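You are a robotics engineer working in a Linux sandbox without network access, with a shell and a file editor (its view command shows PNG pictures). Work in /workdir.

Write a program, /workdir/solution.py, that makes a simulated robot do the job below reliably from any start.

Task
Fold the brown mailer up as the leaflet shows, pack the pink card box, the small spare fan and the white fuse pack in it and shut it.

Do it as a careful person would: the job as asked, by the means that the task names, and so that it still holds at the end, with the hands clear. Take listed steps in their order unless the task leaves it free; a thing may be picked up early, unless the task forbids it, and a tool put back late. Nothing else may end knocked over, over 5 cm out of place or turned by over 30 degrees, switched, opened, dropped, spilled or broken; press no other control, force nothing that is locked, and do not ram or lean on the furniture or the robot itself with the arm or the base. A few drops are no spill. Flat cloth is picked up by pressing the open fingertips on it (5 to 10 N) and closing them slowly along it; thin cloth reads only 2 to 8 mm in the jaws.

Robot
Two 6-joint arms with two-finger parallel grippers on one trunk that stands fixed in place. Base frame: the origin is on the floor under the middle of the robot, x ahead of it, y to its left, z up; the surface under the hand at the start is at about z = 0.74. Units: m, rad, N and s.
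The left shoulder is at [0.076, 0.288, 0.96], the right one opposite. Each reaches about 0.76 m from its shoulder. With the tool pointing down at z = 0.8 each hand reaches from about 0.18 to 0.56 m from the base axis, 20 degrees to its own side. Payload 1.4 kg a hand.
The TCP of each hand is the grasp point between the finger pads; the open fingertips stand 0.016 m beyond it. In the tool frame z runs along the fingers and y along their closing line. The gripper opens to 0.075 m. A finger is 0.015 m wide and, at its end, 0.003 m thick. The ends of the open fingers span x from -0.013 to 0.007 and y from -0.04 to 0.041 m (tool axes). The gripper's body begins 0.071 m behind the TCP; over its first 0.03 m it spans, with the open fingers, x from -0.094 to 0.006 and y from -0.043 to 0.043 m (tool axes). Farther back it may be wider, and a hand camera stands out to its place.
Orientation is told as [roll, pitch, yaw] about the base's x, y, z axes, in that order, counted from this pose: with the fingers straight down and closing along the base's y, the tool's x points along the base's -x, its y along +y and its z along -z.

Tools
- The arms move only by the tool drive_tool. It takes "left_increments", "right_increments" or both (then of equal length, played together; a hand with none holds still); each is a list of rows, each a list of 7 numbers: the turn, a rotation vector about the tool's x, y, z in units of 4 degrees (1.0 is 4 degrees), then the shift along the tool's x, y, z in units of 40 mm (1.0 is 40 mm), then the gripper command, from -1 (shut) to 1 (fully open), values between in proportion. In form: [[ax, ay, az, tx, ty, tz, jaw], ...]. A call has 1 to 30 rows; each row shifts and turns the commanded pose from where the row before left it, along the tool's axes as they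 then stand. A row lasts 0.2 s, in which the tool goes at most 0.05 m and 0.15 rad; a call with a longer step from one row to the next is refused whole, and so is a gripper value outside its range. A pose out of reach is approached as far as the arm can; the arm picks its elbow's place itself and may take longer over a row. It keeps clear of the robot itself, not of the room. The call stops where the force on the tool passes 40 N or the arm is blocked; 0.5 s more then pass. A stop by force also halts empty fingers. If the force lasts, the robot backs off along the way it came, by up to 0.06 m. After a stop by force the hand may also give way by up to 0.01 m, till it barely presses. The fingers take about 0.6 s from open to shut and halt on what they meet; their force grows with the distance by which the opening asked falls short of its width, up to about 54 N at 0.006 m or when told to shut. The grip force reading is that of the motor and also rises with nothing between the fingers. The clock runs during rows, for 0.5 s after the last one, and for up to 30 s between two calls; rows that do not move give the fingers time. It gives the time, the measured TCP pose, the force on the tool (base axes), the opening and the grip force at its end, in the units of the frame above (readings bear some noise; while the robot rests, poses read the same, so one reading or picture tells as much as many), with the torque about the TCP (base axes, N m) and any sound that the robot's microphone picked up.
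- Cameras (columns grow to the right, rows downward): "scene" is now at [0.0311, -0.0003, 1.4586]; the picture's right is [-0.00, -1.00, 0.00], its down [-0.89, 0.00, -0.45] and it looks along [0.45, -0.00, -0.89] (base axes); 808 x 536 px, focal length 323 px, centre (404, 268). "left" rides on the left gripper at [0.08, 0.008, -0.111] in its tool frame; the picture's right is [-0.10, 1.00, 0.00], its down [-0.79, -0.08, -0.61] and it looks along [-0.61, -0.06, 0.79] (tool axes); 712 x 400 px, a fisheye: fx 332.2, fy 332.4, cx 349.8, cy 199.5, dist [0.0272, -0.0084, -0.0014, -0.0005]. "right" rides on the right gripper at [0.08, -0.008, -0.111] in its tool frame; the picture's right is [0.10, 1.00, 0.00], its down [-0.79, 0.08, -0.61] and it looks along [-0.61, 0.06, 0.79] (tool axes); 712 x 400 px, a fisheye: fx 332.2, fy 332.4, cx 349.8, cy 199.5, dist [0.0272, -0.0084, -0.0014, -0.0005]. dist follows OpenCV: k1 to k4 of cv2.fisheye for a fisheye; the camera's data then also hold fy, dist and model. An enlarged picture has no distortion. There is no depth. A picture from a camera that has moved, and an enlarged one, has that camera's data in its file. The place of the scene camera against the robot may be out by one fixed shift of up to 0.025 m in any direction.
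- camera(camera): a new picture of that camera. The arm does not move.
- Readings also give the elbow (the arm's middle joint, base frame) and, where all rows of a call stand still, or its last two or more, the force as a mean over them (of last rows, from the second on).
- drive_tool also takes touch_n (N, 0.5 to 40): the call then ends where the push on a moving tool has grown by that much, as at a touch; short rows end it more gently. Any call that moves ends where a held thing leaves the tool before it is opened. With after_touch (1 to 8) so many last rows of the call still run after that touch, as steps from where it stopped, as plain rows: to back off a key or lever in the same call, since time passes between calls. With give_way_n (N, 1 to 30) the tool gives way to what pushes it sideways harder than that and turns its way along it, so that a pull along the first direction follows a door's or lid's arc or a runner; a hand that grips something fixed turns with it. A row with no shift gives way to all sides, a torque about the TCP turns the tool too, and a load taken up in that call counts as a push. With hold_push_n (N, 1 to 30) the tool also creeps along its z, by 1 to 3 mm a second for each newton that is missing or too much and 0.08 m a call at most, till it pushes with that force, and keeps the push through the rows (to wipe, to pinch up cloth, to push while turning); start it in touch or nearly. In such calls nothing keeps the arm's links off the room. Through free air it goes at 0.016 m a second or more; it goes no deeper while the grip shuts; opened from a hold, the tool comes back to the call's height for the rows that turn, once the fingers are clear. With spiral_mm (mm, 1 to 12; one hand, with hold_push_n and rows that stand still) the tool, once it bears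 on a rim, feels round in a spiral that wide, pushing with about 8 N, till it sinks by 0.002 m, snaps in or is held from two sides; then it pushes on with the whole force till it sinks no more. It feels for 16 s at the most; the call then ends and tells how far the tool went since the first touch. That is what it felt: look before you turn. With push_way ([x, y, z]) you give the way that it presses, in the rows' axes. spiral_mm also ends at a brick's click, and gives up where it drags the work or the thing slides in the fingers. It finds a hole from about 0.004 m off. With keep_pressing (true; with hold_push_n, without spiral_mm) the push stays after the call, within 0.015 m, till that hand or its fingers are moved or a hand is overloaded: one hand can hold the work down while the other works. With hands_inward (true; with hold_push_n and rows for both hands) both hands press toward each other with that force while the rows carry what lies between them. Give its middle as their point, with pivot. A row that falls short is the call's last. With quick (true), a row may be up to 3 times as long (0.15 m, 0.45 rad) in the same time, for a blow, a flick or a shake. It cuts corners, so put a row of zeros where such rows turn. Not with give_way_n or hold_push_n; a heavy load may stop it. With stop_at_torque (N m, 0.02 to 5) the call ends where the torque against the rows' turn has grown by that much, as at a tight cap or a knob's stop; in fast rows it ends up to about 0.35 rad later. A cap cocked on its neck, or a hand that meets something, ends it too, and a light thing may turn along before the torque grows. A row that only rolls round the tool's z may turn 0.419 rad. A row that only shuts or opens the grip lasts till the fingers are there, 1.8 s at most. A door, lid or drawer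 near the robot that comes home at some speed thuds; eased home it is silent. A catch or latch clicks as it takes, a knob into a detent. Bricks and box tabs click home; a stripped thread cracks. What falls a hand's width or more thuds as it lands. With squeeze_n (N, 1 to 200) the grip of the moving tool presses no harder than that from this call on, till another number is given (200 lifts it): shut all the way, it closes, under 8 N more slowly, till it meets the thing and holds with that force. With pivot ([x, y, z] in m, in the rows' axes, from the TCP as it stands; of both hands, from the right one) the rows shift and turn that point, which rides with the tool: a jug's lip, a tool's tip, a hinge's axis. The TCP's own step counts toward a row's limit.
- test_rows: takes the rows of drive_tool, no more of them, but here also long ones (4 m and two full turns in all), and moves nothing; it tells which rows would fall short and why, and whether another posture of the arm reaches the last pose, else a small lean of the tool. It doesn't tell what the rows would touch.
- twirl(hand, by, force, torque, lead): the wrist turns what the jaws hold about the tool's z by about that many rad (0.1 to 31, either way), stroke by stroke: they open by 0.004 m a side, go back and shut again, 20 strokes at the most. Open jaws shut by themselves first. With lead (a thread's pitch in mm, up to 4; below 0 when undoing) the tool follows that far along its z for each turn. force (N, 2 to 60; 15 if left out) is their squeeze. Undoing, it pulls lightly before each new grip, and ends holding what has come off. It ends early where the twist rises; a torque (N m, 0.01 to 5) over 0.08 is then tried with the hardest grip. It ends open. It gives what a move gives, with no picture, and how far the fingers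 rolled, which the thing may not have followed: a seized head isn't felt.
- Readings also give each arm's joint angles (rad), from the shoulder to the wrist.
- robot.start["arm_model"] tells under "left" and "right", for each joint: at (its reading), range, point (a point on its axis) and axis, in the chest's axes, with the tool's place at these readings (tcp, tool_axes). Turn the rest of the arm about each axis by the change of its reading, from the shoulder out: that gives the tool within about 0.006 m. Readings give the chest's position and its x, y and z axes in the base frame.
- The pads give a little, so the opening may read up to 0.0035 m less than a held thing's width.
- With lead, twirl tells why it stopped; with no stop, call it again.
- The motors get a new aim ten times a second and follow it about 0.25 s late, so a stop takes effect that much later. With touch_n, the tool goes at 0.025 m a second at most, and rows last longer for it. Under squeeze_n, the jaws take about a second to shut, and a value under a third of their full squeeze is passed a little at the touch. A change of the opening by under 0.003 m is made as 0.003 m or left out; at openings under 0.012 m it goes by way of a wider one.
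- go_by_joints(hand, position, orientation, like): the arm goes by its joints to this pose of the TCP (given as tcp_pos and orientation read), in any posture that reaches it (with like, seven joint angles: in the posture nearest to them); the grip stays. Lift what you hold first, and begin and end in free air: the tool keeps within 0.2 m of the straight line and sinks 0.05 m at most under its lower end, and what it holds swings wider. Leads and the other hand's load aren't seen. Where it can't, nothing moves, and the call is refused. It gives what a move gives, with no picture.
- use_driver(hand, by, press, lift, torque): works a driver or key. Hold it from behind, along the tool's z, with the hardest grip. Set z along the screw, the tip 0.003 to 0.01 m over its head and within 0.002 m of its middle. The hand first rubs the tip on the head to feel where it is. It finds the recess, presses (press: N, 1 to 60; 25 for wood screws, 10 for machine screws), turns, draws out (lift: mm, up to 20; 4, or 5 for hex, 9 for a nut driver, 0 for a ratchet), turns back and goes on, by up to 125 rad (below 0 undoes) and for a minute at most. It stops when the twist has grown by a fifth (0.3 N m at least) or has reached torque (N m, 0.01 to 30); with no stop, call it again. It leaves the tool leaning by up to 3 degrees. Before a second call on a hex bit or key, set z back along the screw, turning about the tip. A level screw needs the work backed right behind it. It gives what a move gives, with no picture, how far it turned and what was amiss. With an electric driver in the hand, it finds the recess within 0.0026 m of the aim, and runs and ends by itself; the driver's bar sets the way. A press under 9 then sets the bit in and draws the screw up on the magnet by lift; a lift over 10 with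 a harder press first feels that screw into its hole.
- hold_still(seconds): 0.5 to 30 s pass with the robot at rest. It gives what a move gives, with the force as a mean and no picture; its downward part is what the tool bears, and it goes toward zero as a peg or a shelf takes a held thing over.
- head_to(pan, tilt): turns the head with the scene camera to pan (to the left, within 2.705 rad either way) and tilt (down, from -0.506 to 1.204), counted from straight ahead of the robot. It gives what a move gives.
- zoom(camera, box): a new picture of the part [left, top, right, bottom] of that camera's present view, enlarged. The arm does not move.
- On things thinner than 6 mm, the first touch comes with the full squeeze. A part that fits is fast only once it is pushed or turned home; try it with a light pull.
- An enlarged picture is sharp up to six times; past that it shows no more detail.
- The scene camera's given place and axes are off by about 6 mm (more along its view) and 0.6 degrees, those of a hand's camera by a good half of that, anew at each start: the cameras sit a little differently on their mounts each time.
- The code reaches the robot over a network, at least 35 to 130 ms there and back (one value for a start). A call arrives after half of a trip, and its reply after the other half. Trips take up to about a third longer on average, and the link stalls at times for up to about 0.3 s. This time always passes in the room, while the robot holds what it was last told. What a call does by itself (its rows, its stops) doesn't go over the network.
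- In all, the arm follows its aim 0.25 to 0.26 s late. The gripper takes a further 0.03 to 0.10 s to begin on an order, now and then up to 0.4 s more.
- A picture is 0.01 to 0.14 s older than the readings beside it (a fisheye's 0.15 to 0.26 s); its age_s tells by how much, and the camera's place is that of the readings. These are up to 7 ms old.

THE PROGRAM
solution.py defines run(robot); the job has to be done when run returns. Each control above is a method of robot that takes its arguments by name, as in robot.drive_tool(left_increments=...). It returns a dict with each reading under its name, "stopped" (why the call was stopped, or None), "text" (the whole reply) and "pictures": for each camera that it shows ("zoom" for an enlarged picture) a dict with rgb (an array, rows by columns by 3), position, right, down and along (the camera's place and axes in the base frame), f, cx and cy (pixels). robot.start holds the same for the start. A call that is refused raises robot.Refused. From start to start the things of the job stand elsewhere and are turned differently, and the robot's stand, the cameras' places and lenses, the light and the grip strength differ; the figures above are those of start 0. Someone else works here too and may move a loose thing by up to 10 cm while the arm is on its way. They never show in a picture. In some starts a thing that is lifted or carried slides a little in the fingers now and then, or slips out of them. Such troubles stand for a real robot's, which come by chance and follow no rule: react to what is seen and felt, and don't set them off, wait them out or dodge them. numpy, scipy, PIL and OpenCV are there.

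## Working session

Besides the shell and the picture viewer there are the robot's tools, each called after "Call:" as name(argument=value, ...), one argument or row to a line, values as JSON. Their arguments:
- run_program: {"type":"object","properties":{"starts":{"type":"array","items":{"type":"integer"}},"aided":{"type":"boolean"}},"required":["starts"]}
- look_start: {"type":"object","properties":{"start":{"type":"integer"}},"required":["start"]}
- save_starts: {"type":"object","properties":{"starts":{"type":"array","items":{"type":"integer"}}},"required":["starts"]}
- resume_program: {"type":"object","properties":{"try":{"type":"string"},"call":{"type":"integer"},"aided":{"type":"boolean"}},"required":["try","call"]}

Start 0 reads:
time: 0.0
left_tcp_pos: [0.3253, 0.0724, 0.9536]
left_orientation: [-0.018, -0.005, -0.005]
left_force: [0.1, -0.6, -0.5]
left_ft_torque: [-0.04, 0.01, 0.02]
left_opening: 0.075
left_gripper_force: 0.1
left_joint angles: [0.63, 0.424, 0.0, 1.414, 1.29, 1.559, 0.625]
left_elbow: [0.1641, 0.2241, 1.2009]
right_tcp_pos: [0.3233, -0.2247, 0.9516]
right_orientation: [0.012, -0.002, 0.002]
right_force: [-0.1, 0.6, 0.0]
right_ft_torque: [0.02, -0.01, 0.02]
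right_opening: 0.075
right_gripper_force: 0.0
right_joint angles: [0.234, 0.169, 0.0, 1.752, 1.215, 1.559, 0.234]
right_elbow: [0.123, -0.285, 1.22]
chest position: [-0.0, -0.0001, 0.9599]
chest axes: [[1.0, 0.0, 0.0], [0.0, 1.0, 0.0], [0.0, 0.0, 1.0]]
head pan, tilt: [-0.003, 1.1]
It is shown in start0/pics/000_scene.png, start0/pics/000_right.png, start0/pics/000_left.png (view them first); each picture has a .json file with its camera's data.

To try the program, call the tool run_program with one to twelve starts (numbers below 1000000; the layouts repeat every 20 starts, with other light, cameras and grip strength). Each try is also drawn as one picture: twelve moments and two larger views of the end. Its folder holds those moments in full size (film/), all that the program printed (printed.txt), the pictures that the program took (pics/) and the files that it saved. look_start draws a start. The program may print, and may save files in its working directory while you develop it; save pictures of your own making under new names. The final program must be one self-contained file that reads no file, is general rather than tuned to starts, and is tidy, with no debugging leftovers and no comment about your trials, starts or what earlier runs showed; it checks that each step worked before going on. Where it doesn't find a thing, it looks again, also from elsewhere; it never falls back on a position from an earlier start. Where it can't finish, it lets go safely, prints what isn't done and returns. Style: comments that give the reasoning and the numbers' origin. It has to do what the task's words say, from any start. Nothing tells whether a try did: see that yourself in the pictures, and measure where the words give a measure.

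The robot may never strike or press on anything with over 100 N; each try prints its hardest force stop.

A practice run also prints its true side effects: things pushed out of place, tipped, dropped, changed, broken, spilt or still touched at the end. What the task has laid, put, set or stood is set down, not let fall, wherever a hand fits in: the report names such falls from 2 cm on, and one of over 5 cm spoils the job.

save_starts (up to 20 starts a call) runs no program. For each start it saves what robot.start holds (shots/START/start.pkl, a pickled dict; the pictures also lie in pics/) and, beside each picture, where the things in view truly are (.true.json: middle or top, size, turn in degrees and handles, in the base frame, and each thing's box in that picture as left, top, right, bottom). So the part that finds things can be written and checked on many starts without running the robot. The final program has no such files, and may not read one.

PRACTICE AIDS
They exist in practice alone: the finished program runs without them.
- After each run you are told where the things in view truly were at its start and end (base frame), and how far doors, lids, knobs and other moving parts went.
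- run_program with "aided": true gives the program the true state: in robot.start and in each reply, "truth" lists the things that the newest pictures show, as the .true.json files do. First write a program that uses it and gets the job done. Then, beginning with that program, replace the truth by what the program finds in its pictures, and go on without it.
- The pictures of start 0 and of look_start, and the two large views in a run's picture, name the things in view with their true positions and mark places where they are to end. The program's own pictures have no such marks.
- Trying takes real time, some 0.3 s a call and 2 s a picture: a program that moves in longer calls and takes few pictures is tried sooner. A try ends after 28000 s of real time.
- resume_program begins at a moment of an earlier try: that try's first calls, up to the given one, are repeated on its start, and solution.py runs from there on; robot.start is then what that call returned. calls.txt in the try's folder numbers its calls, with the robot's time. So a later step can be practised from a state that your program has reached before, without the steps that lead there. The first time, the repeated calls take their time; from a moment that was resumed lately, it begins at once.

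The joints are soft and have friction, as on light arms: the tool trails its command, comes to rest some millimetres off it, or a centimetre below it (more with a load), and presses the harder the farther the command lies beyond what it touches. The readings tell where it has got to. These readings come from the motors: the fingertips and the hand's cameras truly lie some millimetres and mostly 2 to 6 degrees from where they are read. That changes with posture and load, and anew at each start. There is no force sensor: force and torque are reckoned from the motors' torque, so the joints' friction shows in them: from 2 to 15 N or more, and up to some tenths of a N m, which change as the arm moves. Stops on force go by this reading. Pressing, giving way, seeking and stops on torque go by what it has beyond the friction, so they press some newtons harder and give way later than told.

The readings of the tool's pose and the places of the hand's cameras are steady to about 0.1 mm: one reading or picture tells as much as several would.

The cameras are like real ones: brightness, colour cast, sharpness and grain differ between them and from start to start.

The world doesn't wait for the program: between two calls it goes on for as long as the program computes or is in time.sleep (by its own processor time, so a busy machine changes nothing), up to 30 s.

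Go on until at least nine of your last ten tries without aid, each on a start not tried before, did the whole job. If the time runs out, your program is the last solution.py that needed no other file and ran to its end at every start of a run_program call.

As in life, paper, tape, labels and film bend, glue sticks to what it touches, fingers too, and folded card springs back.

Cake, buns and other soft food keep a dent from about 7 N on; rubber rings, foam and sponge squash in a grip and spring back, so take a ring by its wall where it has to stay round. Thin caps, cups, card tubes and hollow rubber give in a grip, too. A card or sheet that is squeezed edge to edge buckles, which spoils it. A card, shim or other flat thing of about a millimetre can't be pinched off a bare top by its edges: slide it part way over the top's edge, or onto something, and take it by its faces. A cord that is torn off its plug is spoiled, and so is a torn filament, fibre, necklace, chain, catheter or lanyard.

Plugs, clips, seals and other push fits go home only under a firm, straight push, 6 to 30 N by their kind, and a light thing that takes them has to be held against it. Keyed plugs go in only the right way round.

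```bash
cd /workdir; ls -laR . | head -60; nproc; free -g; python3 -c "import numpy, scipy, cv2, PIL; print(numpy.__version__, scipy.__version__, cv2.__version__)"; python3 --version; pip list 2>/dev/null | head -80
```

```text
.:
total 16
drwxr-xr-x  4 agent agent 4096 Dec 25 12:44 .
drwxr-xr-x 22 root  root  4096 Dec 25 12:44 ..
drwxr-xr-x  2 agent agent 4096 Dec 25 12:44 pics
drwxr-xr-x  3 agent agent 4096 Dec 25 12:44 start0

./pics:
total 8
drwxr-xr-x 2 agent agent 4096 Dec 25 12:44 .
drwxr-xr-x 4 agent agent 4096 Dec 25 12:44 ..

./start0:
total 12
drwxr-xr-x 3 agent agent 4096 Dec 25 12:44 .
drwxr-xr-x 4 agent agent 4096 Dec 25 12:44 ..
drwxr-xr-x 2 agent agent 4096 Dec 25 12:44 pics

./start0/pics:
total 1340
drwxr-xr-x 2 agent agent   4096 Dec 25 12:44 .
drwxr-xr-x 3 agent agent   4096 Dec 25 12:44 ..
-rw-r--r-- 1 agent agent    277 Jan  1  1970 000_left.json
-rw-r--r-- 1 agent agent 344187 Jan  1  1970 000_left.png
-rw-r--r-- 1 agent agent    275 Jan  1  1970 000_right.json
-rw-r--r-- 1 agent agent 353336 Jan  1  1970 000_right.png
-rw-r--r-- 1 agent agent    196 Jan  1  1970 000_scene.json
-rw-r--r-- 1 agent agent 643506 Jan  1  1970 000_scene.png
2
               total        used        free      shared  buff/cache   available
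Mem:               3           0           3           0           0           3
Swap:              0           0           0
2.3.5 1.16.1 4.12.0
Python 3.13.15
```

View /workdir/start0/pics/000_scene.png

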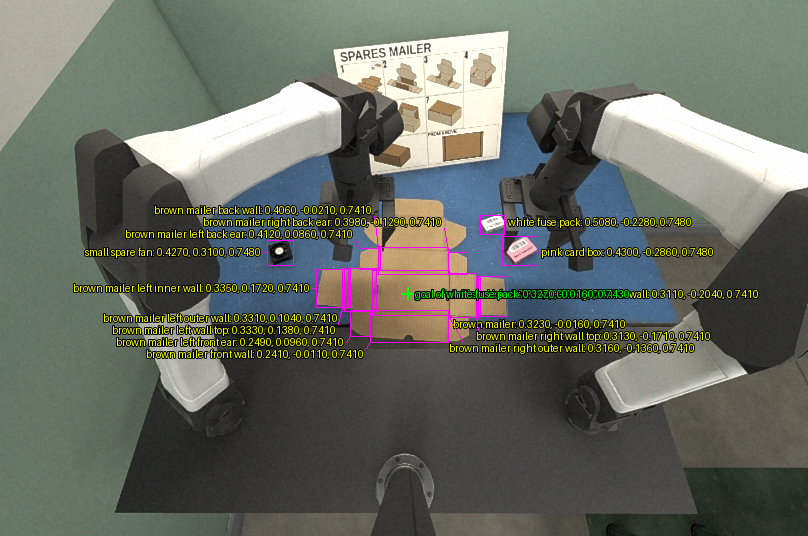

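View /workdir/start0/pics/000_left.png

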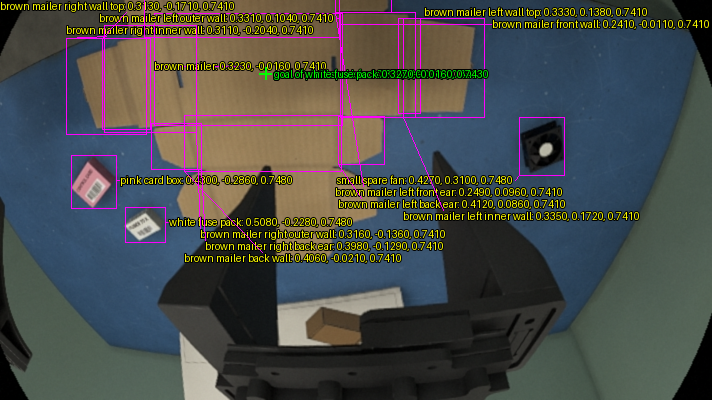

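View /workdir/start0/pics/000_right.png

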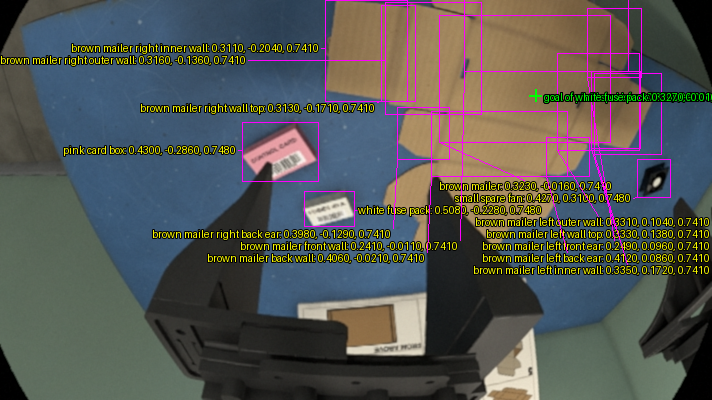

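Call:
save_starts(
  starts=[0,1,2,3,4,5,6,7,8,9,10,11,12,13,14,15,16,17,18,19],
)

```text
shots/0: start.pkl, pics/000_scene.true.json, pics/000_right.true.json, pics/000_left.true.json
shots/1: start.pkl, pics/000_scene.true.json, pics/000_right.true.json, pics/000_left.true.json
shots/2: start.pkl, pics/000_scene.true.json, pics/000_right.true.json, pics/000_left.true.json
shots/3: start.pkl, pics/000_scene.true.json, pics/000_right.true.json, pics/000_left.true.json
shots/4: start.pkl, pics/000_scene.true.json, pics/000_right.true.json, pics/000_left.true.json
shots/5: start.pkl, pics/000_scene.true.json, pics/000_right.true.json, pics/000_left.true.json
shots/6: start.pkl, pics/000_scene.true.json, pics/000_right.true.json, pics/000_left.true.json
shots/7: start.pkl, pics/000_scene.true.json, pics/000_right.true.json, pics/000_left.true.json
shots/8: start.pkl, pics/000_scene.true.json, pics/000_right.true.json, pics/000_left.true.json
shots/9: start.pkl, pics/000_scene.true.json, pics/000_right.true.json, pics/000_left.true.json
shots/10: start.pkl, pics/000_scene.true.json, pics/000_right.true.json, pics/000_left.true.json
shots/11: start.pkl, pics/000_scene.true.json, pics/000_right.true.json, pics/000_left.true.json
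shots/12: start.pkl, pics/000_scene.true.json, pics/000_right.true.json, pics/000_left.true.json
shots/13: start.pkl, pics/000_scene.true.json, pics/000_right.true.json, pics/000_left.true.json
shots/14: start.pkl, pics/000_scene.true.json, pics/000_right.true.json, pics/000_left.true.json
shots/15: start.pkl, pics/000_scene.true.json, pics/000_right.true.json, pics/000_left.true.json
shots/16: start.pkl, pics/000_scene.true.json, pics/000_right.true.json, pics/000_left.true.json
shots/17: start.pkl, pics/000_scene.true.json, pics/000_right.true.json, pics/000_left.true.json
shots/18: start.pkl, pics/000_scene.true.json, pics/000_right.true.json, pics/000_left.true.json
shots/19: start.pkl, pics/000_scene.true.json, pics/000_right.true.json, pics/000_left.true.json
```

```bash
cd /workdir; cat start0/pics/*.json; ls shots | head -30; ls -R shots/0
```

```text
{"position": [0.2444, 0.0828, 1.0648], "right": [0.102, 0.9947, -0.0173], "down": [0.7832, -0.0696, 0.6179], "along": [0.6133, -0.0766, -0.7861], "f": 332.2, "cx": 349.8, "cy": 199.5, "fy": 332.4, "dist": [0.0272, -0.0084, -0.0014, -0.0005], "model": "fisheye", "age_s": 0.204}{"position": [0.2422, -0.2343, 1.0625], "right": [-0.0992, 0.995, 0.0119], "down": [0.7854, 0.0709, 0.615], "along": [0.6111, 0.0704, -0.7884], "f": 332.2, "cx": 349.8, "cy": 199.5, "fy": 332.4, "dist": [0.0272, -0.0084, -0.0014, -0.0005], "model": "fisheye", "age_s": 0.179}{"position": [0.0311, -0.0003, 1.4586], "right": [-0.0043, -1.0, 0.0], "down": [-0.8913, 0.0039, -0.4534], "along": [0.4534, -0.002, -0.8913], "f": 323.0, "cx": 404.0, "cy": 268.0, "age_s": 0.139}0
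1
10
11
12
13
14
15
16
17
18
19
2
3
4
5
6
7
8
9
shots/0:
pics
start.pkl

shots/0/pics:
000_left.json
000_left.png
000_left.true.json
000_right.json
000_right.png
000_right.true.json
000_scene.json
000_scene.png
000_scene.true.json
```

```bash
cd /workdir; python3 -c "
import json,pickle
d=json.load(open('shots/0/pics/000_scene.true.json'))
if isinstance(d,dict):
    for k,v in d.items(): print(k,v)
else:
    for v in d: print(v)
s=pickle.load(open('shots/0/start.pkl','rb'))
for k,v in s.items():
    if k!='pictures': print(k,':',v)
for k,v in s['pictures'].items(): print(k,{a:(b if a!='rgb' else b.shape) for a,b in v.items()})
"
```

```text
time_s 0.0
things [{'name': 'brown mailer', 'centre': [0.323, -0.016, 0.741], 'size': [0.176, 0.103, 0.003], 'yaw': -94.0, 'tilt': 0, 'foot_top_z': [0.74, 0.743], 'box': [372, 270, 449, 315]}, {'name': 'pink card box', 'centre': [0.43, -0.286, 0.748], 'size': [0.07, 0.045, 0.016], 'yaw': 121.0, 'tilt': 0, 'foot_top_z': [0.74, 0.756], 'box': [502, 236, 537, 265]}, {'name': 'brown mailer inside', 'top': [0.327, -0.016, 0.743], 'size': [0.132, 0.076], 'yaw': -94.0}, {'name': 'small spare fan', 'centre': [0.427, 0.31, 0.748], 'size': [0.05, 0.05, 0.016], 'yaw': -158.0, 'tilt': 0, 'foot_top_z': [0.74, 0.756], 'box': [267, 240, 293, 265]}, {'name': 'white fuse pack', 'centre': [0.508, -0.228, 0.748], 'size': [0.055, 0.032, 0.016], 'yaw': 112.0, 'tilt': 0, 'foot_top_z': [0.74, 0.756], 'box': [480, 215, 504, 234]}, {'name': 'brown mailer right inner wall', 'centre': [0.311, -0.204, 0.741], 'handles': [[0.31, -0.228, 0.741]], 'moves': 'turns', 'axis': [-1.0, 0.06, 0.0], 'pivot': [0.313, -0.174, 0.741], 'now': -0.0, 'shut_open': [90.0, 0.0], 'box': [478, 276, 507, 316]}, {'name': 'brown mailer left outer wall', 'centre': [0.331, 0.104, 0.741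], 'moves': 'turns', 'axis': [1.0, -0.06, 0.0], 'pivot': [0.329, 0.072, 0.741], 'now': -0.0, 'shut_open': [90.0, 0.0], 'box': [344, 268, 376, 311]}, {'name': 'brown mailer right wall top', 'centre': [0.313, -0.171, 0.741], 'moves': 'turns', 'axis': [-1.0, 0.06, 0.0], 'pivot': [0.314, -0.167, 0.741], 'now': -0.0, 'shut_open': [90.0, 0.0], 'box': [476, 276, 480, 316]}, {'name': 'brown mailer left wall top', 'centre': [0.333, 0.138, 0.741], 'moves': 'turns', 'axis': [1.0, -0.06, 0.0], 'pivot': [0.333, 0.135, 0.741], 'now': -0.0, 'shut_open': [90.0, 0.0], 'box': [342, 269, 350, 307]}, {'name': 'brown mailer left front ear', 'centre': [0.249, 0.096, 0.741], 'handles': [[0.254, 0.113, 0.741]], 'moves': 'turns', 'axis': [1.0, -0.06, 0.0], 'pivot': [0.245, 0.074, 0.741], 'now': -0.0, 'shut_open': [90.0, 0.0], 'box': [350, 310, 373, 336]}, {'name': 'brown mailer left back ear', 'centre': [0.412, 0.086, 0.741], 'handles': [[0.409, 0.103, 0.741]], 'moves': 'turns', 'axis': [1.0, -0.06, 0.0], 'pivot': [0.412, 0.063, 0.741], 'now': 0.0, 'shut_open': [90.0, 0.0], 'box': [359, 248, 380, 269]}, {'name': 'brown mailer right outer wall', 'centre': [0.316, -0.136, 0.741], 'moves': 'turns', 'axis': [-1.0, 0.06, 0.0], 'pivot': [0.318, -0.104, 0.741], 'now': -0.0, 'shut_open': [90.0, 0.0], 'box': [449, 273, 477, 317]}, {'name': 'brown mailer left inner wall', 'centre': [0.335, 0.172, 0.741], 'handles': [[0.337, 0.196, 0.741]], 'moves': 'turns', 'axis': [1.0, -0.06, 0.0], 'pivot': [0.333, 0.142, 0.741], 'now': -0.0, 'shut_open': [90.0, 0.0], 'box': [316, 269, 348, 307]}, {'name': 'brown mailer right back ear', 'centre': [0.398, -0.129, 0.741], 'handles': [[0.393, -0.145, 0.741]], 'moves': 'turns', 'axis': [-1.0, 0.06, 0.0], 'pivot': [0.401, -0.106, 0.741], 'now': 0.0, 'shut_open': [90.0, 0.0],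 'box': [448, 252, 467, 274]}, {'name': 'brown mailer front wall', 'centre': [0.241, -0.011, 0.741], 'moves': 'turns', 'axis': [0.06, 1.0, 0.0], 'pivot': [0.272, -0.013, 0.741], 'now': -0.0, 'shut_open': [90.0, 0.0], 'box': [370, 310, 448, 342]}, {'name': 'brown mailer back wall', 'centre': [0.406, -0.021, 0.741], 'moves': 'turns', 'axis': [-0.06, -1.0, 0.0], 'pivot': [0.375, -0.019, 0.741], 'now': -0.0, 'shut_open': [90.0, 0.0], 'box': [378, 247, 448, 274]}]
stopped : None
text : time: 0.0
left_tcp_pos: [0.3253, 0.0724, 0.9536]
left_orientation: [-0.018, -0.005, -0.005]
left_force: [0.1, -0.6, -0.5]
left_ft_torque: [-0.04, 0.01, 0.02]
left_opening: 0.075
left_gripper_force: 0.1
left_joint angles: [0.63, 0.424, 0.0, 1.414, 1.29, 1.559, 0.625]
left_elbow: [0.1641, 0.2241, 1.2009]
right_tcp_pos: [0.3233, -0.2247, 0.9516]
right_orientation: [0.012, -0.002, 0.002]
right_force: [-0.1, 0.6, 0.0]
right_ft_torque: [0.02, -0.01, 0.02]
right_opening: 0.075
right_gripper_force: 0.0
right_joint angles: [0.234, 0.169, 0.0, 1.752, 1.215, 1.559, 0.234]
right_elbow: [0.123, -0.285, 1.22]
chest position: [-0.0, -0.0001, 0.9599]
chest axes: [[1.0, 0.0, 0.0], [0.0, 1.0, 0.0], [0.0, 0.0, 1.0]]
head pan, tilt: [-0.003, 1.1]
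time : 0.0
left_tcp_pos : [0.3253, 0.0724, 0.9536]
left_orientation : [-0.018, -0.005, -0.005]
left_force : [0.1, -0.6, -0.5]
left_ft_torque : [-0.04, 0.01, 0.02]
left_opening : 0.075
left_gripper_force : 0.1
left_joint angles : [0.63, 0.424, 0.0, 1.414, 1.29, 1.559, 0.625]
left_elbow : [0.1641, 0.2241, 1.2009]
right_tcp_pos : [0.3233, -0.2247, 0.9516]
right_orientation : [0.012, -0.002, 0.002]
right_force : [-0.1, 0.6, 0.0]
right_ft_torque : [0.02, -0.01, 0.02]
right_opening : 0.075
right_gripper_force : 0.0
right_joint angles : [0.234, 0.169, 0.0, 1.752, 1.215, 1.559, 0.234]
right_elbow : [0.123, -0.285, 1.22]
chest position : [-0.0, -0.0001, 0.9599]
chest axes : [[1.0, 0.0, 0.0], [0.0, 1.0, 0.0], [0.0, 0.0, 1.0]]
head pan, tilt : [-0.003, 1.1]
arm_model : {'left': {'at': [0.62971, 0.42359, 0.0, 1.41319, 1.29067, 1.5591, 0.62465], 'range': [[-2.58309, 3.01942], [-1.53589, 2.05949], [0.0, 0.0], [0.03491, 3.05433], [-1.53589, 1.53589], [0.03491, 3.10669], [-2.05949, 2.05949]], 'point': [[0.06, 0.3, -0.0409], [0.0761, 0.2882, 0.0], [0.0761, 0.2882, 0.0], [0.1639, 0.2243, 0.2407], [0.3677, 0.0758, 0.2341], [0.4004, 0.0519, 0.1607], [0.3687, 0.0746, 0.1249]], 'axis': [[0.0, 0.0, -1.0], [0.5889, 0.8082, 0.0], [0.0, 0.0, 0.0], [0.5889, 0.8082, 0.0], [0.5889, 0.8082, 0.0], [0.8081, -0.5889, 0.0142], [-0.0045, 0.0179, 0.9998]], 'slides': [False, False, False, False, False, False, False], 'tcp': [0.3253, 0.0724, -0.0063], 'tool_axes': [[-1.0, 0.0051, -0.0046], [0.0052, 0.9998, -0.0178], [0.0045, -0.0179, -0.9998]]}, 'right': {'at': [0.2344, 0.16965, 0.0, 1.75318, 1.2144, 1.55928, 0.23318], 'range': [[-2.58309, 3.01942], [-1.53589, 2.05949], [0.0, 0.0], [0.03491, 3.05433], [-1.53589, 1.53589], [0.03491, 3.10669], [-2.05949, 2.05949]], 'point': [[0.06, -0.3, -0.0409], [0.0794, -0.2953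, 0.0], [0.0794, -0.2953, 0.0], [0.1228, -0.285, 0.2602], [0.3666, -0.2268, 0.2321], [0.4053, -0.2176, 0.1583], [0.367, -0.2263, 0.1228]], 'axis': [[0.0, 0.0, 1.0], [-0.2322, 0.9727, 0.0], [0.0, 0.0, 0.0], [-0.2322, 0.9727, 0.0], [-0.2322, 0.9727, 0.0], [-0.9727, -0.2322, -0.0045], [0.0017, 0.0123, -0.9999]], 'slides': [False, False, False, False, False, False, False], 'tcp': [0.3232, -0.2247, -0.0083], 'tool_axes': [[-1.0, -0.0011, -0.0017], [-0.0012, 0.9999, 0.0123], [0.0017, 0.0123, -0.9999]]}}
scene {'position': array([ 3.1100e-02, -3.0000e-04,  1.4586e+00]), 'right': array([-0.0043, -1.    ,  0.    ]), 'down': array([-0.8913,  0.0039, -0.4534]), 'along': array([ 0.4534, -0.002 , -0.8913]), 'f': 323.0, 'cx': 404.0, 'cy': 268.0, 'age_s': 0.139, 'rgb': (536, 808, 3)}
right {'position': array([ 0.2422, -0.2343,  1.0625]), 'right': array([-0.0992,  0.995 ,  0.0119]), 'down': array([0.7854, 0.0709, 0.615 ]), 'along': array([ 0.6111,  0.0704, -0.7884]), 'f': 332.2, 'cx': 349.8, 'cy': 199.5, 'fy': 332.4, 'dist': array([ 0.0272, -0.0084, -0.0014, -0.0005]), 'model': 'fisheye', 'age_s': 0.179, 'rgb': (400, 712, 3)}
left {'position': array([0.2444, 0.0828, 1.0648]), 'right': array([ 0.102 ,  0.9947, -0.0173]), 'down': array([ 0.7832, -0.0696,  0.6179]), 'along': array([ 0.6133, -0.0766, -0.7861]), 'f': 332.2, 'cx': 349.8, 'cy': 199.5, 'fy': 332.4, 'dist': array([ 0.0272, -0.0084, -0.0014, -0.0005]), 'model': 'fisheye', 'age_s': 0.204, 'rgb': (400, 712, 3)}
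```

```bash
cd /workdir; python3 -c "
import cv2,numpy as np
ims=[cv2.imread(f'shots/{i}/pics/000_scene.png')[20:400,200:620] for i in range(20)]
rows=[np.hstack(ims[i*5:i*5+5]) for i in range(4)]
cv2.imwrite('pics/all.png',np.vstack(rows))
"
```

```text
(no output)
```

View /workdir/pics/all.png

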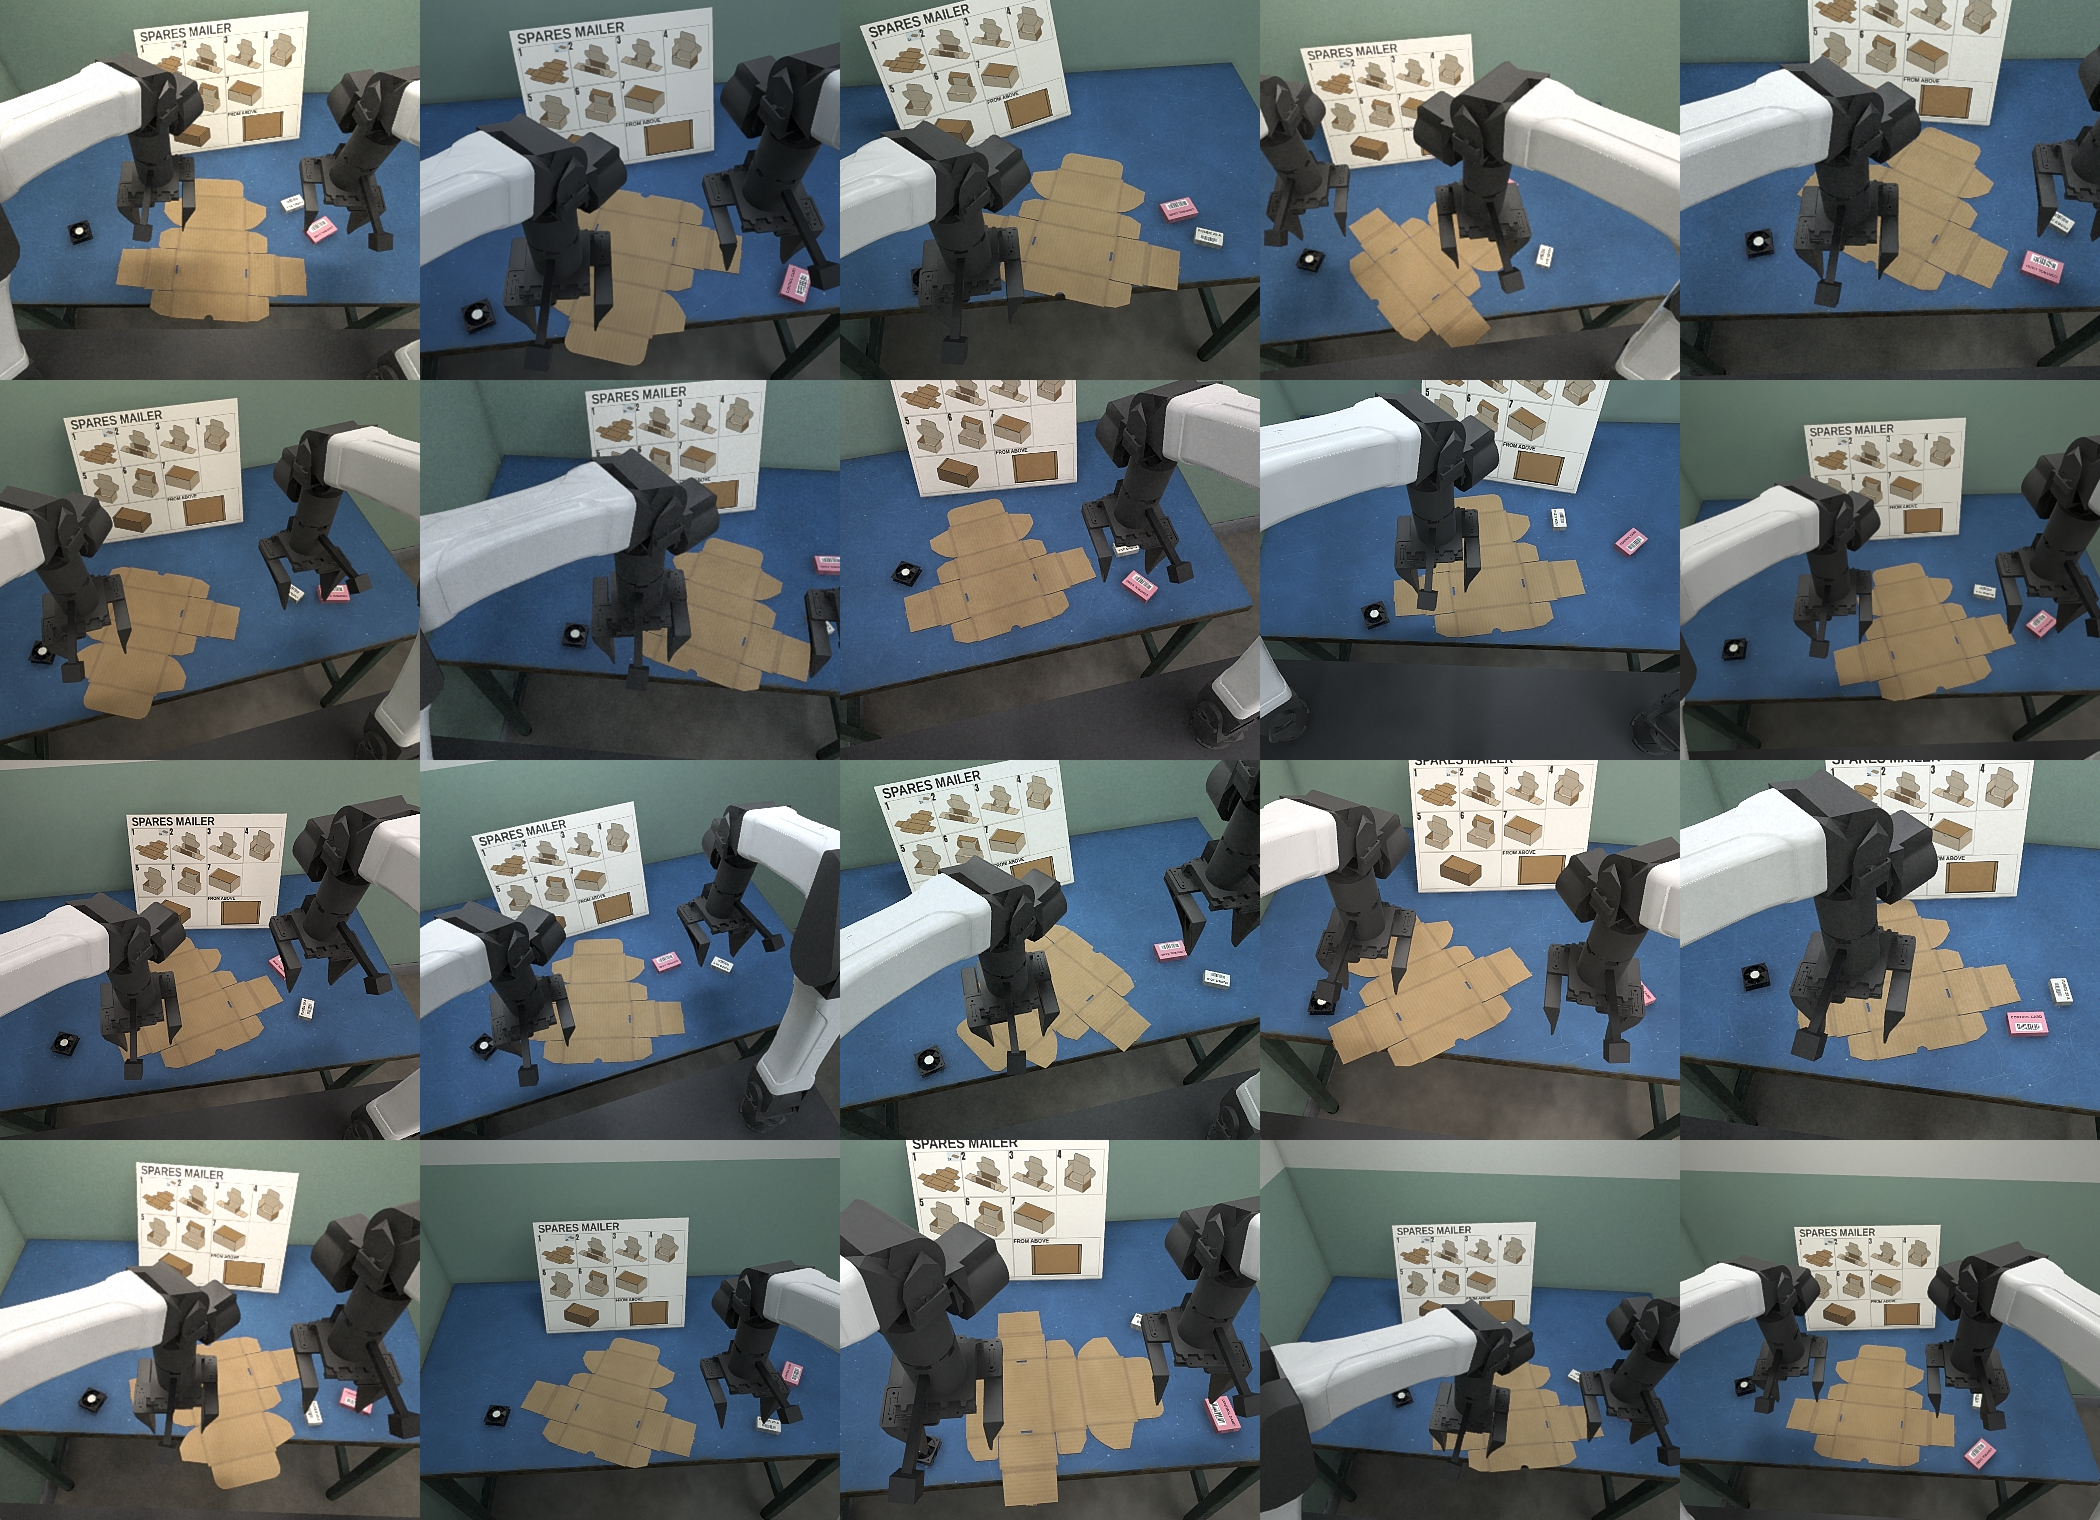

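```bash
cd /workdir; python3 -c "
import json,pickle,numpy as np
for i in range(20):
    s=pickle.load(open(f'shots/{i}/start.pkl','rb'))
    T={}
    for c in ['scene','left','right']:
        for t in json.load(open(f'shots/{i}/pics/000_{c}.true.json'))['things']: T[t['name']]=t
    m=T.get('brown mailer')
    out=f'{i}: '
    if m: out+=f\"{m['centre']} {m['size']} {m['yaw']} \"
    for n in ['pink card box','small spare fan','white fuse pack']:
        t=T.get(n)
        out+=f\"| {t['centre'][:2]} {t['size']} {t['yaw']} \" if t else '| none '
    print(out)
    print('     ',s['left_tcp_pos'],s['right_tcp_pos'],s['chest position'],s['head pan, tilt'],s['pictures']['scene']['position'],s['pictures']['scene']['f'], [k for k in T if 'mailer' not in k and k not in ['pink card box','small spare fan','white fuse pack']], len(T))
"
cat > solution.py <<'E'
def run(robot):
    r = robot.head_to(pan=0.0, tilt=0.75)
    print(r['text'])
    r = robot.camera(camera='scene')
    print(r['text'])
    print(r.keys())
    print(robot.start.get('truth'))
E
```

```text
0: [0.323, -0.016, 0.741] [0.176, 0.103, 0.003] -94.0 | [0.43, -0.286] [0.07, 0.045, 0.016] 121.0 | [0.427, 0.31] [0.05, 0.05, 0.016] -158.0 | [0.508, -0.228] [0.055, 0.032, 0.016] 112.0 
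      [0.3253, 0.0724, 0.9536] [0.3233, -0.2247, 0.9516] [-0.0, -0.0001, 0.9599] [-0.003, 1.1] [ 3.1100e-02 -3.0000e-04  1.4586e+00] 323.0 [] 16
1: [0.552, -0.088, 0.741] [0.176, 0.103, 0.003] 70.0 | [0.397, -0.379] [0.07, 0.045, 0.016] -32.0 | [0.401, 0.22] [0.05, 0.05, 0.016] -72.0 | none 
      [0.2733, 0.0338, 0.954] [0.3254, -0.2204, 0.9851] [0.0001, -0.0001, 0.9599] [-0.122, 0.981] [ 0.0414 -0.0108  1.4685] 415.0 [] 16
2: [0.496, -0.114, 0.741] [0.176, 0.103, 0.003] -109.0 | [0.568, -0.359] [0.07, 0.045, 0.016] 101.0 | [0.45, 0.184] [0.05, 0.05, 0.016] 99.0 | [0.49, -0.401] [0.055, 0.032, 0.016] -113.0 
      [0.2679, 0.0465, 0.9532] [0.2081, -0.5145, 0.9798] [-0.0, 0.0001, 0.9601] [-0.108, 1.009] [ 0.039  -0.0093  1.466 ] 408.3 [] 16
3: [0.374, 0.048, 0.741] [0.176, 0.103, 0.003] -145.0 | [0.598, -0.217] [0.07, 0.045, 0.016] -46.0 | [0.437, 0.296] [0.05, 0.05, 0.016] -111.0 | [0.377, -0.276] [0.055, 0.032, 0.016] 155.0 
      [0.3769, 0.1886, 0.9533] [0.2576, -0.0868, 1.0138] [0.0, 0.0002, 0.96] [-0.129, 1.068] [ 0.0334 -0.0104  1.4612] 323.6 [] 16
4: [0.486, -0.054, 0.741] [0.176, 0.103, 0.003] -121.0 | [0.372, -0.32] [0.07, 0.045, 0.016] 64.0 | [0.439, 0.221] [0.05, 0.05, 0.016] 102.0 | [0.474, -0.374] [0.055, 0.032, 0.016] 49.0 
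      [0.2749, 0.0237, 0.9535] [0.3302, -0.2812, 0.9529] [-0.0, -0.0, 0.9599] [-0.033, 1.047] [ 0.036  -0.0027  1.4628] 412.2 [] 16
5: [0.531, 0.004, 0.741] [0.176, 0.103, 0.003] 63.0 | [0.449, -0.449] [0.07, 0.045, 0.016] 75.0 | [0.471, 0.259] [0.05, 0.05, 0.016] -20.0 | [0.481, -0.349] [0.055, 0.032, 0.016] 32.0 
      [0.3232, 0.0917, 0.9537] [0.3364, -0.2658, 0.9517] [0.0001, -0.0001, 0.9602] [-0.251, 1.04] [ 0.0341 -0.0205  1.4634] 344.2 [] 16
6: [0.467, -0.125, 0.741] [0.176, 0.103, 0.003] -107.0 | [0.669, -0.423] [0.07, 0.045, 0.016] 92.0 | [0.424, 0.159] [0.05, 0.05, 0.016] -3.0 | [0.498, -0.367] [0.055, 0.032, 0.016] -152.0 
      [0.2748, 0.0149, 0.9789] [0.282, -0.2757, 0.9516] [0.0, 0.0001, 0.9599] [0.086, 1.031] [0.0372 0.007  1.4642] 376.8 [] 16
7: [0.471, -0.017, 0.741] [0.176, 0.103, 0.003] -84.0 | [0.396, -0.326] [0.07, 0.045, 0.016] 34.0 | [0.555, 0.193] [0.05, 0.05, 0.016] 56.0 | [0.508, -0.331] [0.055, 0.032, 0.016] 91.0 
      [0.2857, 0.4228, 0.9734] [0.3224, -0.2279, 0.9522] [0.0001, -0.0003, 0.9597] [-0.227, 1.136] [ 0.0257 -0.0165  1.4559] 352.4 [] 16
8: [0.384, -0.037, 0.741] [0.176, 0.103, 0.003] -81.0 | [0.515, -0.38] [0.07, 0.045, 0.016] -46.0 | [0.302, 0.217] [0.05, 0.05, 0.016] -66.0 | [0.579, -0.209] [0.055, 0.032, 0.016] 3.0 
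      [0.2682, 0.0501, 0.9543] [0.2828, -0.5699, 0.9546] [-0.0, -0.0002, 0.9602] [0.035, 1.201] [0.021  0.0024 1.4514] 336.6 [] 16
9: [0.414, -0.111, 0.741] [0.176, 0.103, 0.003] -77.0 | [0.468, -0.408] [0.07, 0.045, 0.016] 129.0 | [0.421, 0.352] [0.05, 0.05, 0.016] -177.0 | [0.573, -0.284] [0.055, 0.032, 0.016] 74.0 
      [0.3268, 0.0685, 0.9535] [0.3092, -0.2466, 1.0089] [-0.0002, 0.0001, 0.9603] [-0.038, 1.031] [ 0.0375 -0.0032  1.4641] 330.7 [] 16
10: [0.425, -0.063, 0.741] [0.176, 0.103, 0.003] -75.0 | [0.544, -0.311] [0.07, 0.045, 0.016] 26.0 | [0.388, 0.278] [0.05, 0.05, 0.016] -22.0 | [0.4, -0.336] [0.055, 0.032, 0.016] -26.0 
      [0.2671, 0.0547, 0.9538] [0.3112, -0.242, 1.0174] [-0.0001, -0.0001, 0.96] [-0.147, 1.035] [ 0.0363 -0.0121  1.4638] 316.8 [] 16
11: [0.397, -0.076, 0.741] [0.176, 0.103, 0.003] -106.0 | [0.51, -0.309] [0.07, 0.045, 0.016] 96.0 | [0.408, 0.207] [0.05, 0.05, 0.016] -53.0 | [0.453, -0.454] [0.055, 0.032, 0.016] 42.0 
      [0.2693, 0.042, 0.9535] [0.3581, -0.34, 0.9523] [0.0001, -0.0, 0.96] [-0.319, 1.059] [ 0.0308 -0.0254  1.4618] 311.4 [] 16
12: [0.495, -0.156, 0.741] [0.176, 0.103, 0.003] 31.0 | [0.505, -0.424] [0.07, 0.045, 0.016] 88.0 | [0.351, 0.165] [0.05, 0.05, 0.016] -77.0 | [0.404, -0.495] [0.055, 0.032, 0.016] 62.0 
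      [0.2752, -0.0128, 0.9546] [0.3248, -0.3334, 1.0221] [-0.0, 0.0, 0.9599] [-0.225, 1.054] [ 0.0333 -0.0181  1.4622] 367.0 [] 16
13: [0.462, 0.12, 0.741] [0.176, 0.103, 0.003] -54.0 | [0.534, -0.304] [0.07, 0.045, 0.016] -148.0 | [0.424, 0.35] [0.05, 0.05, 0.016] 7.0 | [0.563, -0.18] [0.055, 0.032, 0.016] 31.0 
      [0.3491, 0.1889, 0.9536] [0.3078, -0.13, 0.9534] [-0.0001, 0.0001, 0.96] [0.113, 1.031] [0.037  0.0095 1.4642] 395.1 [] 16
14: [0.473, 0.036, 0.741] [0.176, 0.103, 0.003] -71.0 | [0.447, -0.193] [0.07, 0.045, 0.016] -81.0 | [0.485, 0.354] [0.05, 0.05, 0.016] 115.0 | [0.53, -0.262] [0.055, 0.032, 0.016] -170.0 
      [0.2582, 0.0879, 1.0107] [0.2647, -0.463, 0.9712] [-0.0, 0.0, 0.96] [0.134, 1.031] [0.0368 0.0112 1.4641] 418.6 [] 16
15: [0.503, -0.023, 0.741] [0.176, 0.103, 0.003] 105.0 | [0.444, -0.353] [0.07, 0.045, 0.016] -113.0 | [0.427, 0.279] [0.05, 0.05, 0.016] 68.0 | [0.409, -0.243] [0.055, 0.032, 0.016] -173.0 
      [0.2689, 0.0432, 0.9544] [0.2809, -0.1796, 1.028] [-0.0001, -0.0, 0.9599] [0.023, 1.037] [0.0369 0.002  1.4637] 334.8 [] 16
16: [0.477, 0.015, 0.741] [0.176, 0.103, 0.003] -111.0 | [0.579, -0.493] [0.07, 0.045, 0.016] -32.0 | [0.49, 0.289] [0.05, 0.05, 0.016] -99.0 | [0.424, -0.379] [0.055, 0.032, 0.016] -107.0 
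      [0.2879, 0.424, 0.9952] [0.3274, -0.2212, 0.951] [0.0, -0.0002, 0.9599] [-0.061, 0.935] [ 0.0457 -0.0057  1.4726] 337.7 [] 16
17: [0.467, 0.0, 0.741] [0.176, 0.103, 0.003] -180.0 | [0.389, -0.376] [0.07, 0.045, 0.016] -175.0 | [0.363, 0.191] [0.05, 0.05, 0.016] 70.0 | [0.623, -0.276] [0.055, 0.032, 0.016] -121.0 
      [0.2542, 0.0879, 1.0116] [0.3223, -0.2277, 0.9528] [0.0001, -0.0001, 0.9599] [-0.075, 1.018] [ 0.0385 -0.0063  1.4653] 414.1 [] 16
18: [0.443, -0.079, 0.741] [0.176, 0.103, 0.003] -79.0 | [0.512, -0.384] [0.07, 0.045, 0.016] 74.0 | [0.504, 0.238] [0.05, 0.05, 0.016] 119.0 | [0.614, -0.256] [0.055, 0.032, 0.016] 56.0 
      [0.2739, 0.0292, 0.9527] [0.3254, -0.2246, 0.9516] [0.0001, 0.0, 0.9599] [0.098, 0.951] [0.0441 0.0088 1.4711] 305.7 [] 16
19: [0.425, 0.045, 0.741] [0.176, 0.103, 0.003] -94.0 | [0.346, -0.231] [0.07, 0.045, 0.016] 136.0 | [0.514, 0.412] [0.05, 0.05, 0.016] -67.0 | [0.506, -0.248] [0.055, 0.032, 0.016] 169.0 
      [0.357, 0.1813, 0.9556] [0.3106, -0.1216, 1.0064] [0.0001, -0.0002, 0.96] [0.061, 0.969] [0.0429 0.0054 1.4696] 306.1 [] 16
```

Call:
run_program(
  starts=[16],
  aided=true,
)

```text
start 16: the program ran to its end; ended at 1 s after 2 calls; force stops 0; side effects: none; picture: runs/002_start16/film.png
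truly, at the start (base frame, m): brown mailer middle [0.477, 0.015, 0.741], turned -111.0 degrees; pink card box middle [0.579, -0.493, 0.748], turned -32.0 degrees; brown mailer inside top [0.481, 0.014, 0.743], turned -111.0 degrees; small spare fan middle [0.49, 0.289, 0.748], turned -99.0 degrees; white fuse pack middle [0.424, -0.379, 0.748], turned -107.0 degrees; brown mailer right inner wall middle [0.408, -0.16, 0.741], turned to -0.0 degrees (shut 90.0, open 0.0); brown mailer right wall top middle [0.42, -0.129, 0.741], turned to -0.0 degrees (shut 90.0, open 0.0); brown mailer right outer wall middle [0.433, -0.096, 0.741], turned to -0.0 degrees (shut 90.0, open 0.0); brown mailer right front ear middle [0.362, -0.055, 0.741], turned to -0.0 degrees (shut 90.0, open 0.0); brown mailer right back ear middle [0.513, -0.115, 0.741], turned to 0.0 degrees (shut 90.0, open 0.0); brown mailer right lid wing middle [0.593, -0.138, 0.741], turned to 0.0 degrees (shut 90.0, open 0.0); brown mailer front wall middle [0.4, 0.046, 0.741], turned to 0.0 degrees (shut 90.0, open 0.0); brown mailer back wall middle [0.554, -0.015, 0.741], turned to -0.0 degrees (shut 90.0, open 0.0); brown mailer left front ear middle [0.44, 0.145, 0.741], turned to -0.0 degrees (shut 90.0, open 0.0); brown mailer lid middle [0.63, -0.045, 0.741], turned to -0.0 degrees (shut 90.0, open 0.0); brown mailer left inner wall middle [0.546, 0.191, 0.741], turned to -0.0 degrees (shut 90.0, open 0.0)
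truly, at the end (base frame, m): brown mailer middle [0.477, 0.015, 0.741], turned -111.0 degrees; pink card box middle [0.579, -0.493, 0.748], turned -32.0 degrees; brown mailer inside top [0.481, 0.014, 0.743], turned -111.0 degrees; small spare fan middle [0.49, 0.289, 0.748], turned -99.0 degrees; white fuse pack middle [0.424, -0.379, 0.748], turned -107.0 degrees; brown mailer right inner wall middle [0.408, -0.16, 0.741], turned to -0.0 degrees (shut 90.0, open 0.0); brown mailer right wall top middle [0.42, -0.129, 0.741], turned to -0.0 degrees (shut 90.0, open 0.0); brown mailer right outer wall middle [0.433, -0.096, 0.741], turned to -0.0 degrees (shut 90.0, open 0.0); brown mailer right front ear middle [0.362, -0.055, 0.741], turned to -0.0 degrees (shut 90.0, open 0.0); brown mailer right back ear middle [0.513, -0.115, 0.741], turned to 0.0 degrees (shut 90.0, open 0.0); brown mailer right lid wing middle [0.593, -0.138, 0.741], turned to 0.0 degrees (shut 90.0, open 0.0); brown mailer front wall middle [0.4, 0.046, 0.741], turned to 0.0 degrees (shut 90.0, open 0.0); brown mailer back wall middle [0.554, -0.015, 0.741], turned to -0.0 degrees (shut 90.0, open 0.0); brown mailer left front ear middle [0.44, 0.145, 0.741], turned to -0.0 degrees (shut 90.0, open 0.0); brown mailer lid middle [0.63, -0.045, 0.741], turned to -0.0 degrees (shut 90.0, open 0.0); brown mailer left inner wall middle [0.546, 0.191, 0.741], turned to -0.0 degrees (shut 90.0, open 0.0)
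truly, parts that move: brown mailer right inner wall turns from 90 (shut) to 0 (open) degrees: -0 at the start, -0 to -0 on the way, -0 at the end; brown mailer right wall top turns from 90 (shut) to 0 (open) degrees: -0 at the start, -0 to -0 on the way, -0 at the end; brown mailer right outer wall turns from 90 (shut) to 0 (open) degrees: -0 at the start, -0 to -0 on the way, -0 at the end; brown mailer right front ear turns from 90 (shut) to 0 (open) degrees: -0 at the start, -0 to -0 on the way, -0 at the end; brown mailer right back ear turns from 90 (shut) to 0 (open) degrees: 0 at the start, 0 to 0 on the way, 0 at the end; brown mailer right lid wing turns from 90 (shut) to 0 (open) degrees: 0 at the start, 0 to 0 on the way, 0 at the end; brown mailer front wall turns from 90 (shut) to 0 (open) degrees: 0 at the start, 0 to 0 on the way, 0 at the end; brown mailer back wall turns from 90 (shut) to 0 (open) degrees: -0 at the start, -0 to -0 on the way, -0 at the end
'tilt': 0, 'foot_top_z': [0.74, 0.756]}, {'name': 'white fuse pack', 'centre': [0.424, -0.379, 0.748], 'size': [0.055, 0.032, 0.016], 'yaw': -107.0, 'tilt': 0, 'foot_top_z': [0.74, 0.756]}, {'name': 'brown mailer right inner wall', 'centre': [0.408, -0.16, 0.741], 'handles': [[0.399, -0.182, 0.741]], 'moves': 'turns', 'axis': [-0.93, 0.37, 0.0], 'pivot': [0.419, -0.132, 0.741], 'now': -0.0, 'shut_open': [90.0, 0.0]}, {'name': 'brown mailer right wall top', 'centre': [0.42, -0.129, 0.741], 'moves': 'turns', 'axis': [-0.93, 0.37, 0.0], 'pivot': [0.421, -0.125, 0.741], 'now': -0.0, 'shut_open': [90.0, 0.0]}, {'name': 'brown mailer right outer wall', 'centre': [0.433, -0.096, 0.741], 'moves': 'turns', 'axis': [-0.93, 0.37, 0.0], 'pivot': [0.445, -0.067, 0.741], 'now': -0.0, 'shut_open': [90.0, 0.0]}, {'name':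 'brown mailer right front ear', 'centre': [0.362, -0.055, 0.741], 'handles': [[0.359, -0.072, 0.741]], 'moves': 'turns', 'axis': [-0.93, 0.37, 0.0], 'pivot': [0.368, -0.033, 0.741], 'now': -0.0, 'shut_open': [90.0, 0.0]}, {'name': 'brown mailer right back ear', 'centre': [0.513, -0.115, 0.741], 'handles': [[0.504, -0.129, 0.741]], 'moves': 'turns', 'axis': [-0.93, 0.37, 0.0], 'pivot': [0.524, -0.094, 0.741], 'now': 0.0, 'shut_open': [90.0, 0.0]}, {'name': 'brown mailer right lid wing', 'centre': [0.593, -0.138, 0.741], 'handles': [[0.594, -0.163, 0.741]], 'moves': 'turns', 'axis': [-0.93, 0.37, 0.0], 'pivot': [0.6, -0.116, 0.741], 'now': 0.0, 'shut_open': [90.0, 0.0]}, {'name': 'brown mailer front wall', 'centre': [0.4, 0.046, 0.741], 'moves': 'turns', 'axis': [0.37, 0.93, 0.0], 'pivot': [0.429, 0.034, 0.741], 'now': 0.0, 'shut_open': [90.0, 0.0]}, {'name': 'brown mailer back wall', 'centre': [0.554, -0.015, 0.741], 'moves': 'turns', 'axis': [-0.37, -0.93, 0.0], 'pivot': [0.525, -0.003, 0.741], 'now': -0.0, 'shut_open': [90.0, 0.0]}, {'name': 'brown mailer left front ear', 'centre': [0.44, 0.145, 0.741], 'handles': [[0.45, 0.16, 0.741]], 'moves': 'turns', 'axis': [0.93, -0.37, 0.0], 'pivot': [0.43, 0.125, 0.741], 'now': -0.0, 'shut_open': [90.0, 0.0]}, {'name': 'brown mailer lid', 'centre': [0.63, -0.045, 0.741], 'moves': 'turns', 'axis': [-0.37, -0.93, 0.0], 'pivot': [0.583, -0.027, 0.741], 'now': -0.0, 'shut_open': [90.0, 0.0]}, {'name': 'brown mailer left inner wall', 'centre': [0.546, 0.191, 0.741], 'handles': [[0.555, 0.213, 0.741]], 'moves': 'turns', 'axis': [0.93, -0.37, 0.0], 'pivot': [0.535, 0.162, 0.741], 'now': -0.0, 'shut_open': [90.0, 0.0]}]
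```

```bash
cd /workdir; cat > solution.py <<'E'
import numpy as np, pickle, cv2
def run(robot):
    out={}
    r = robot.zoom(camera='scene', box=[305,90,475,220]); out['leaf']=r['pictures']['zoom']
    r = robot.zoom(camera='scene', box=[310,108,395,170]); out['l1']=r['pictures']['zoom']
    r = robot.zoom(camera='scene', box=[385,105,470,167]); out['l2']=r['pictures']['zoom']
    r = robot.zoom(camera='scene', box=[310,150,470,215]); out['l3']=r['pictures']['zoom']
    r = robot.zoom(camera='scene', box=[290,205,490,360]); out['blank']=r['pictures']['zoom']
    for k,v in out.items(): print(k,{a:(b if a!='rgb' else b.shape) for a,b in v.items()})
    pickle.dump(out,open('z.pkl','wb'))
E
```

```text
(no output)
```

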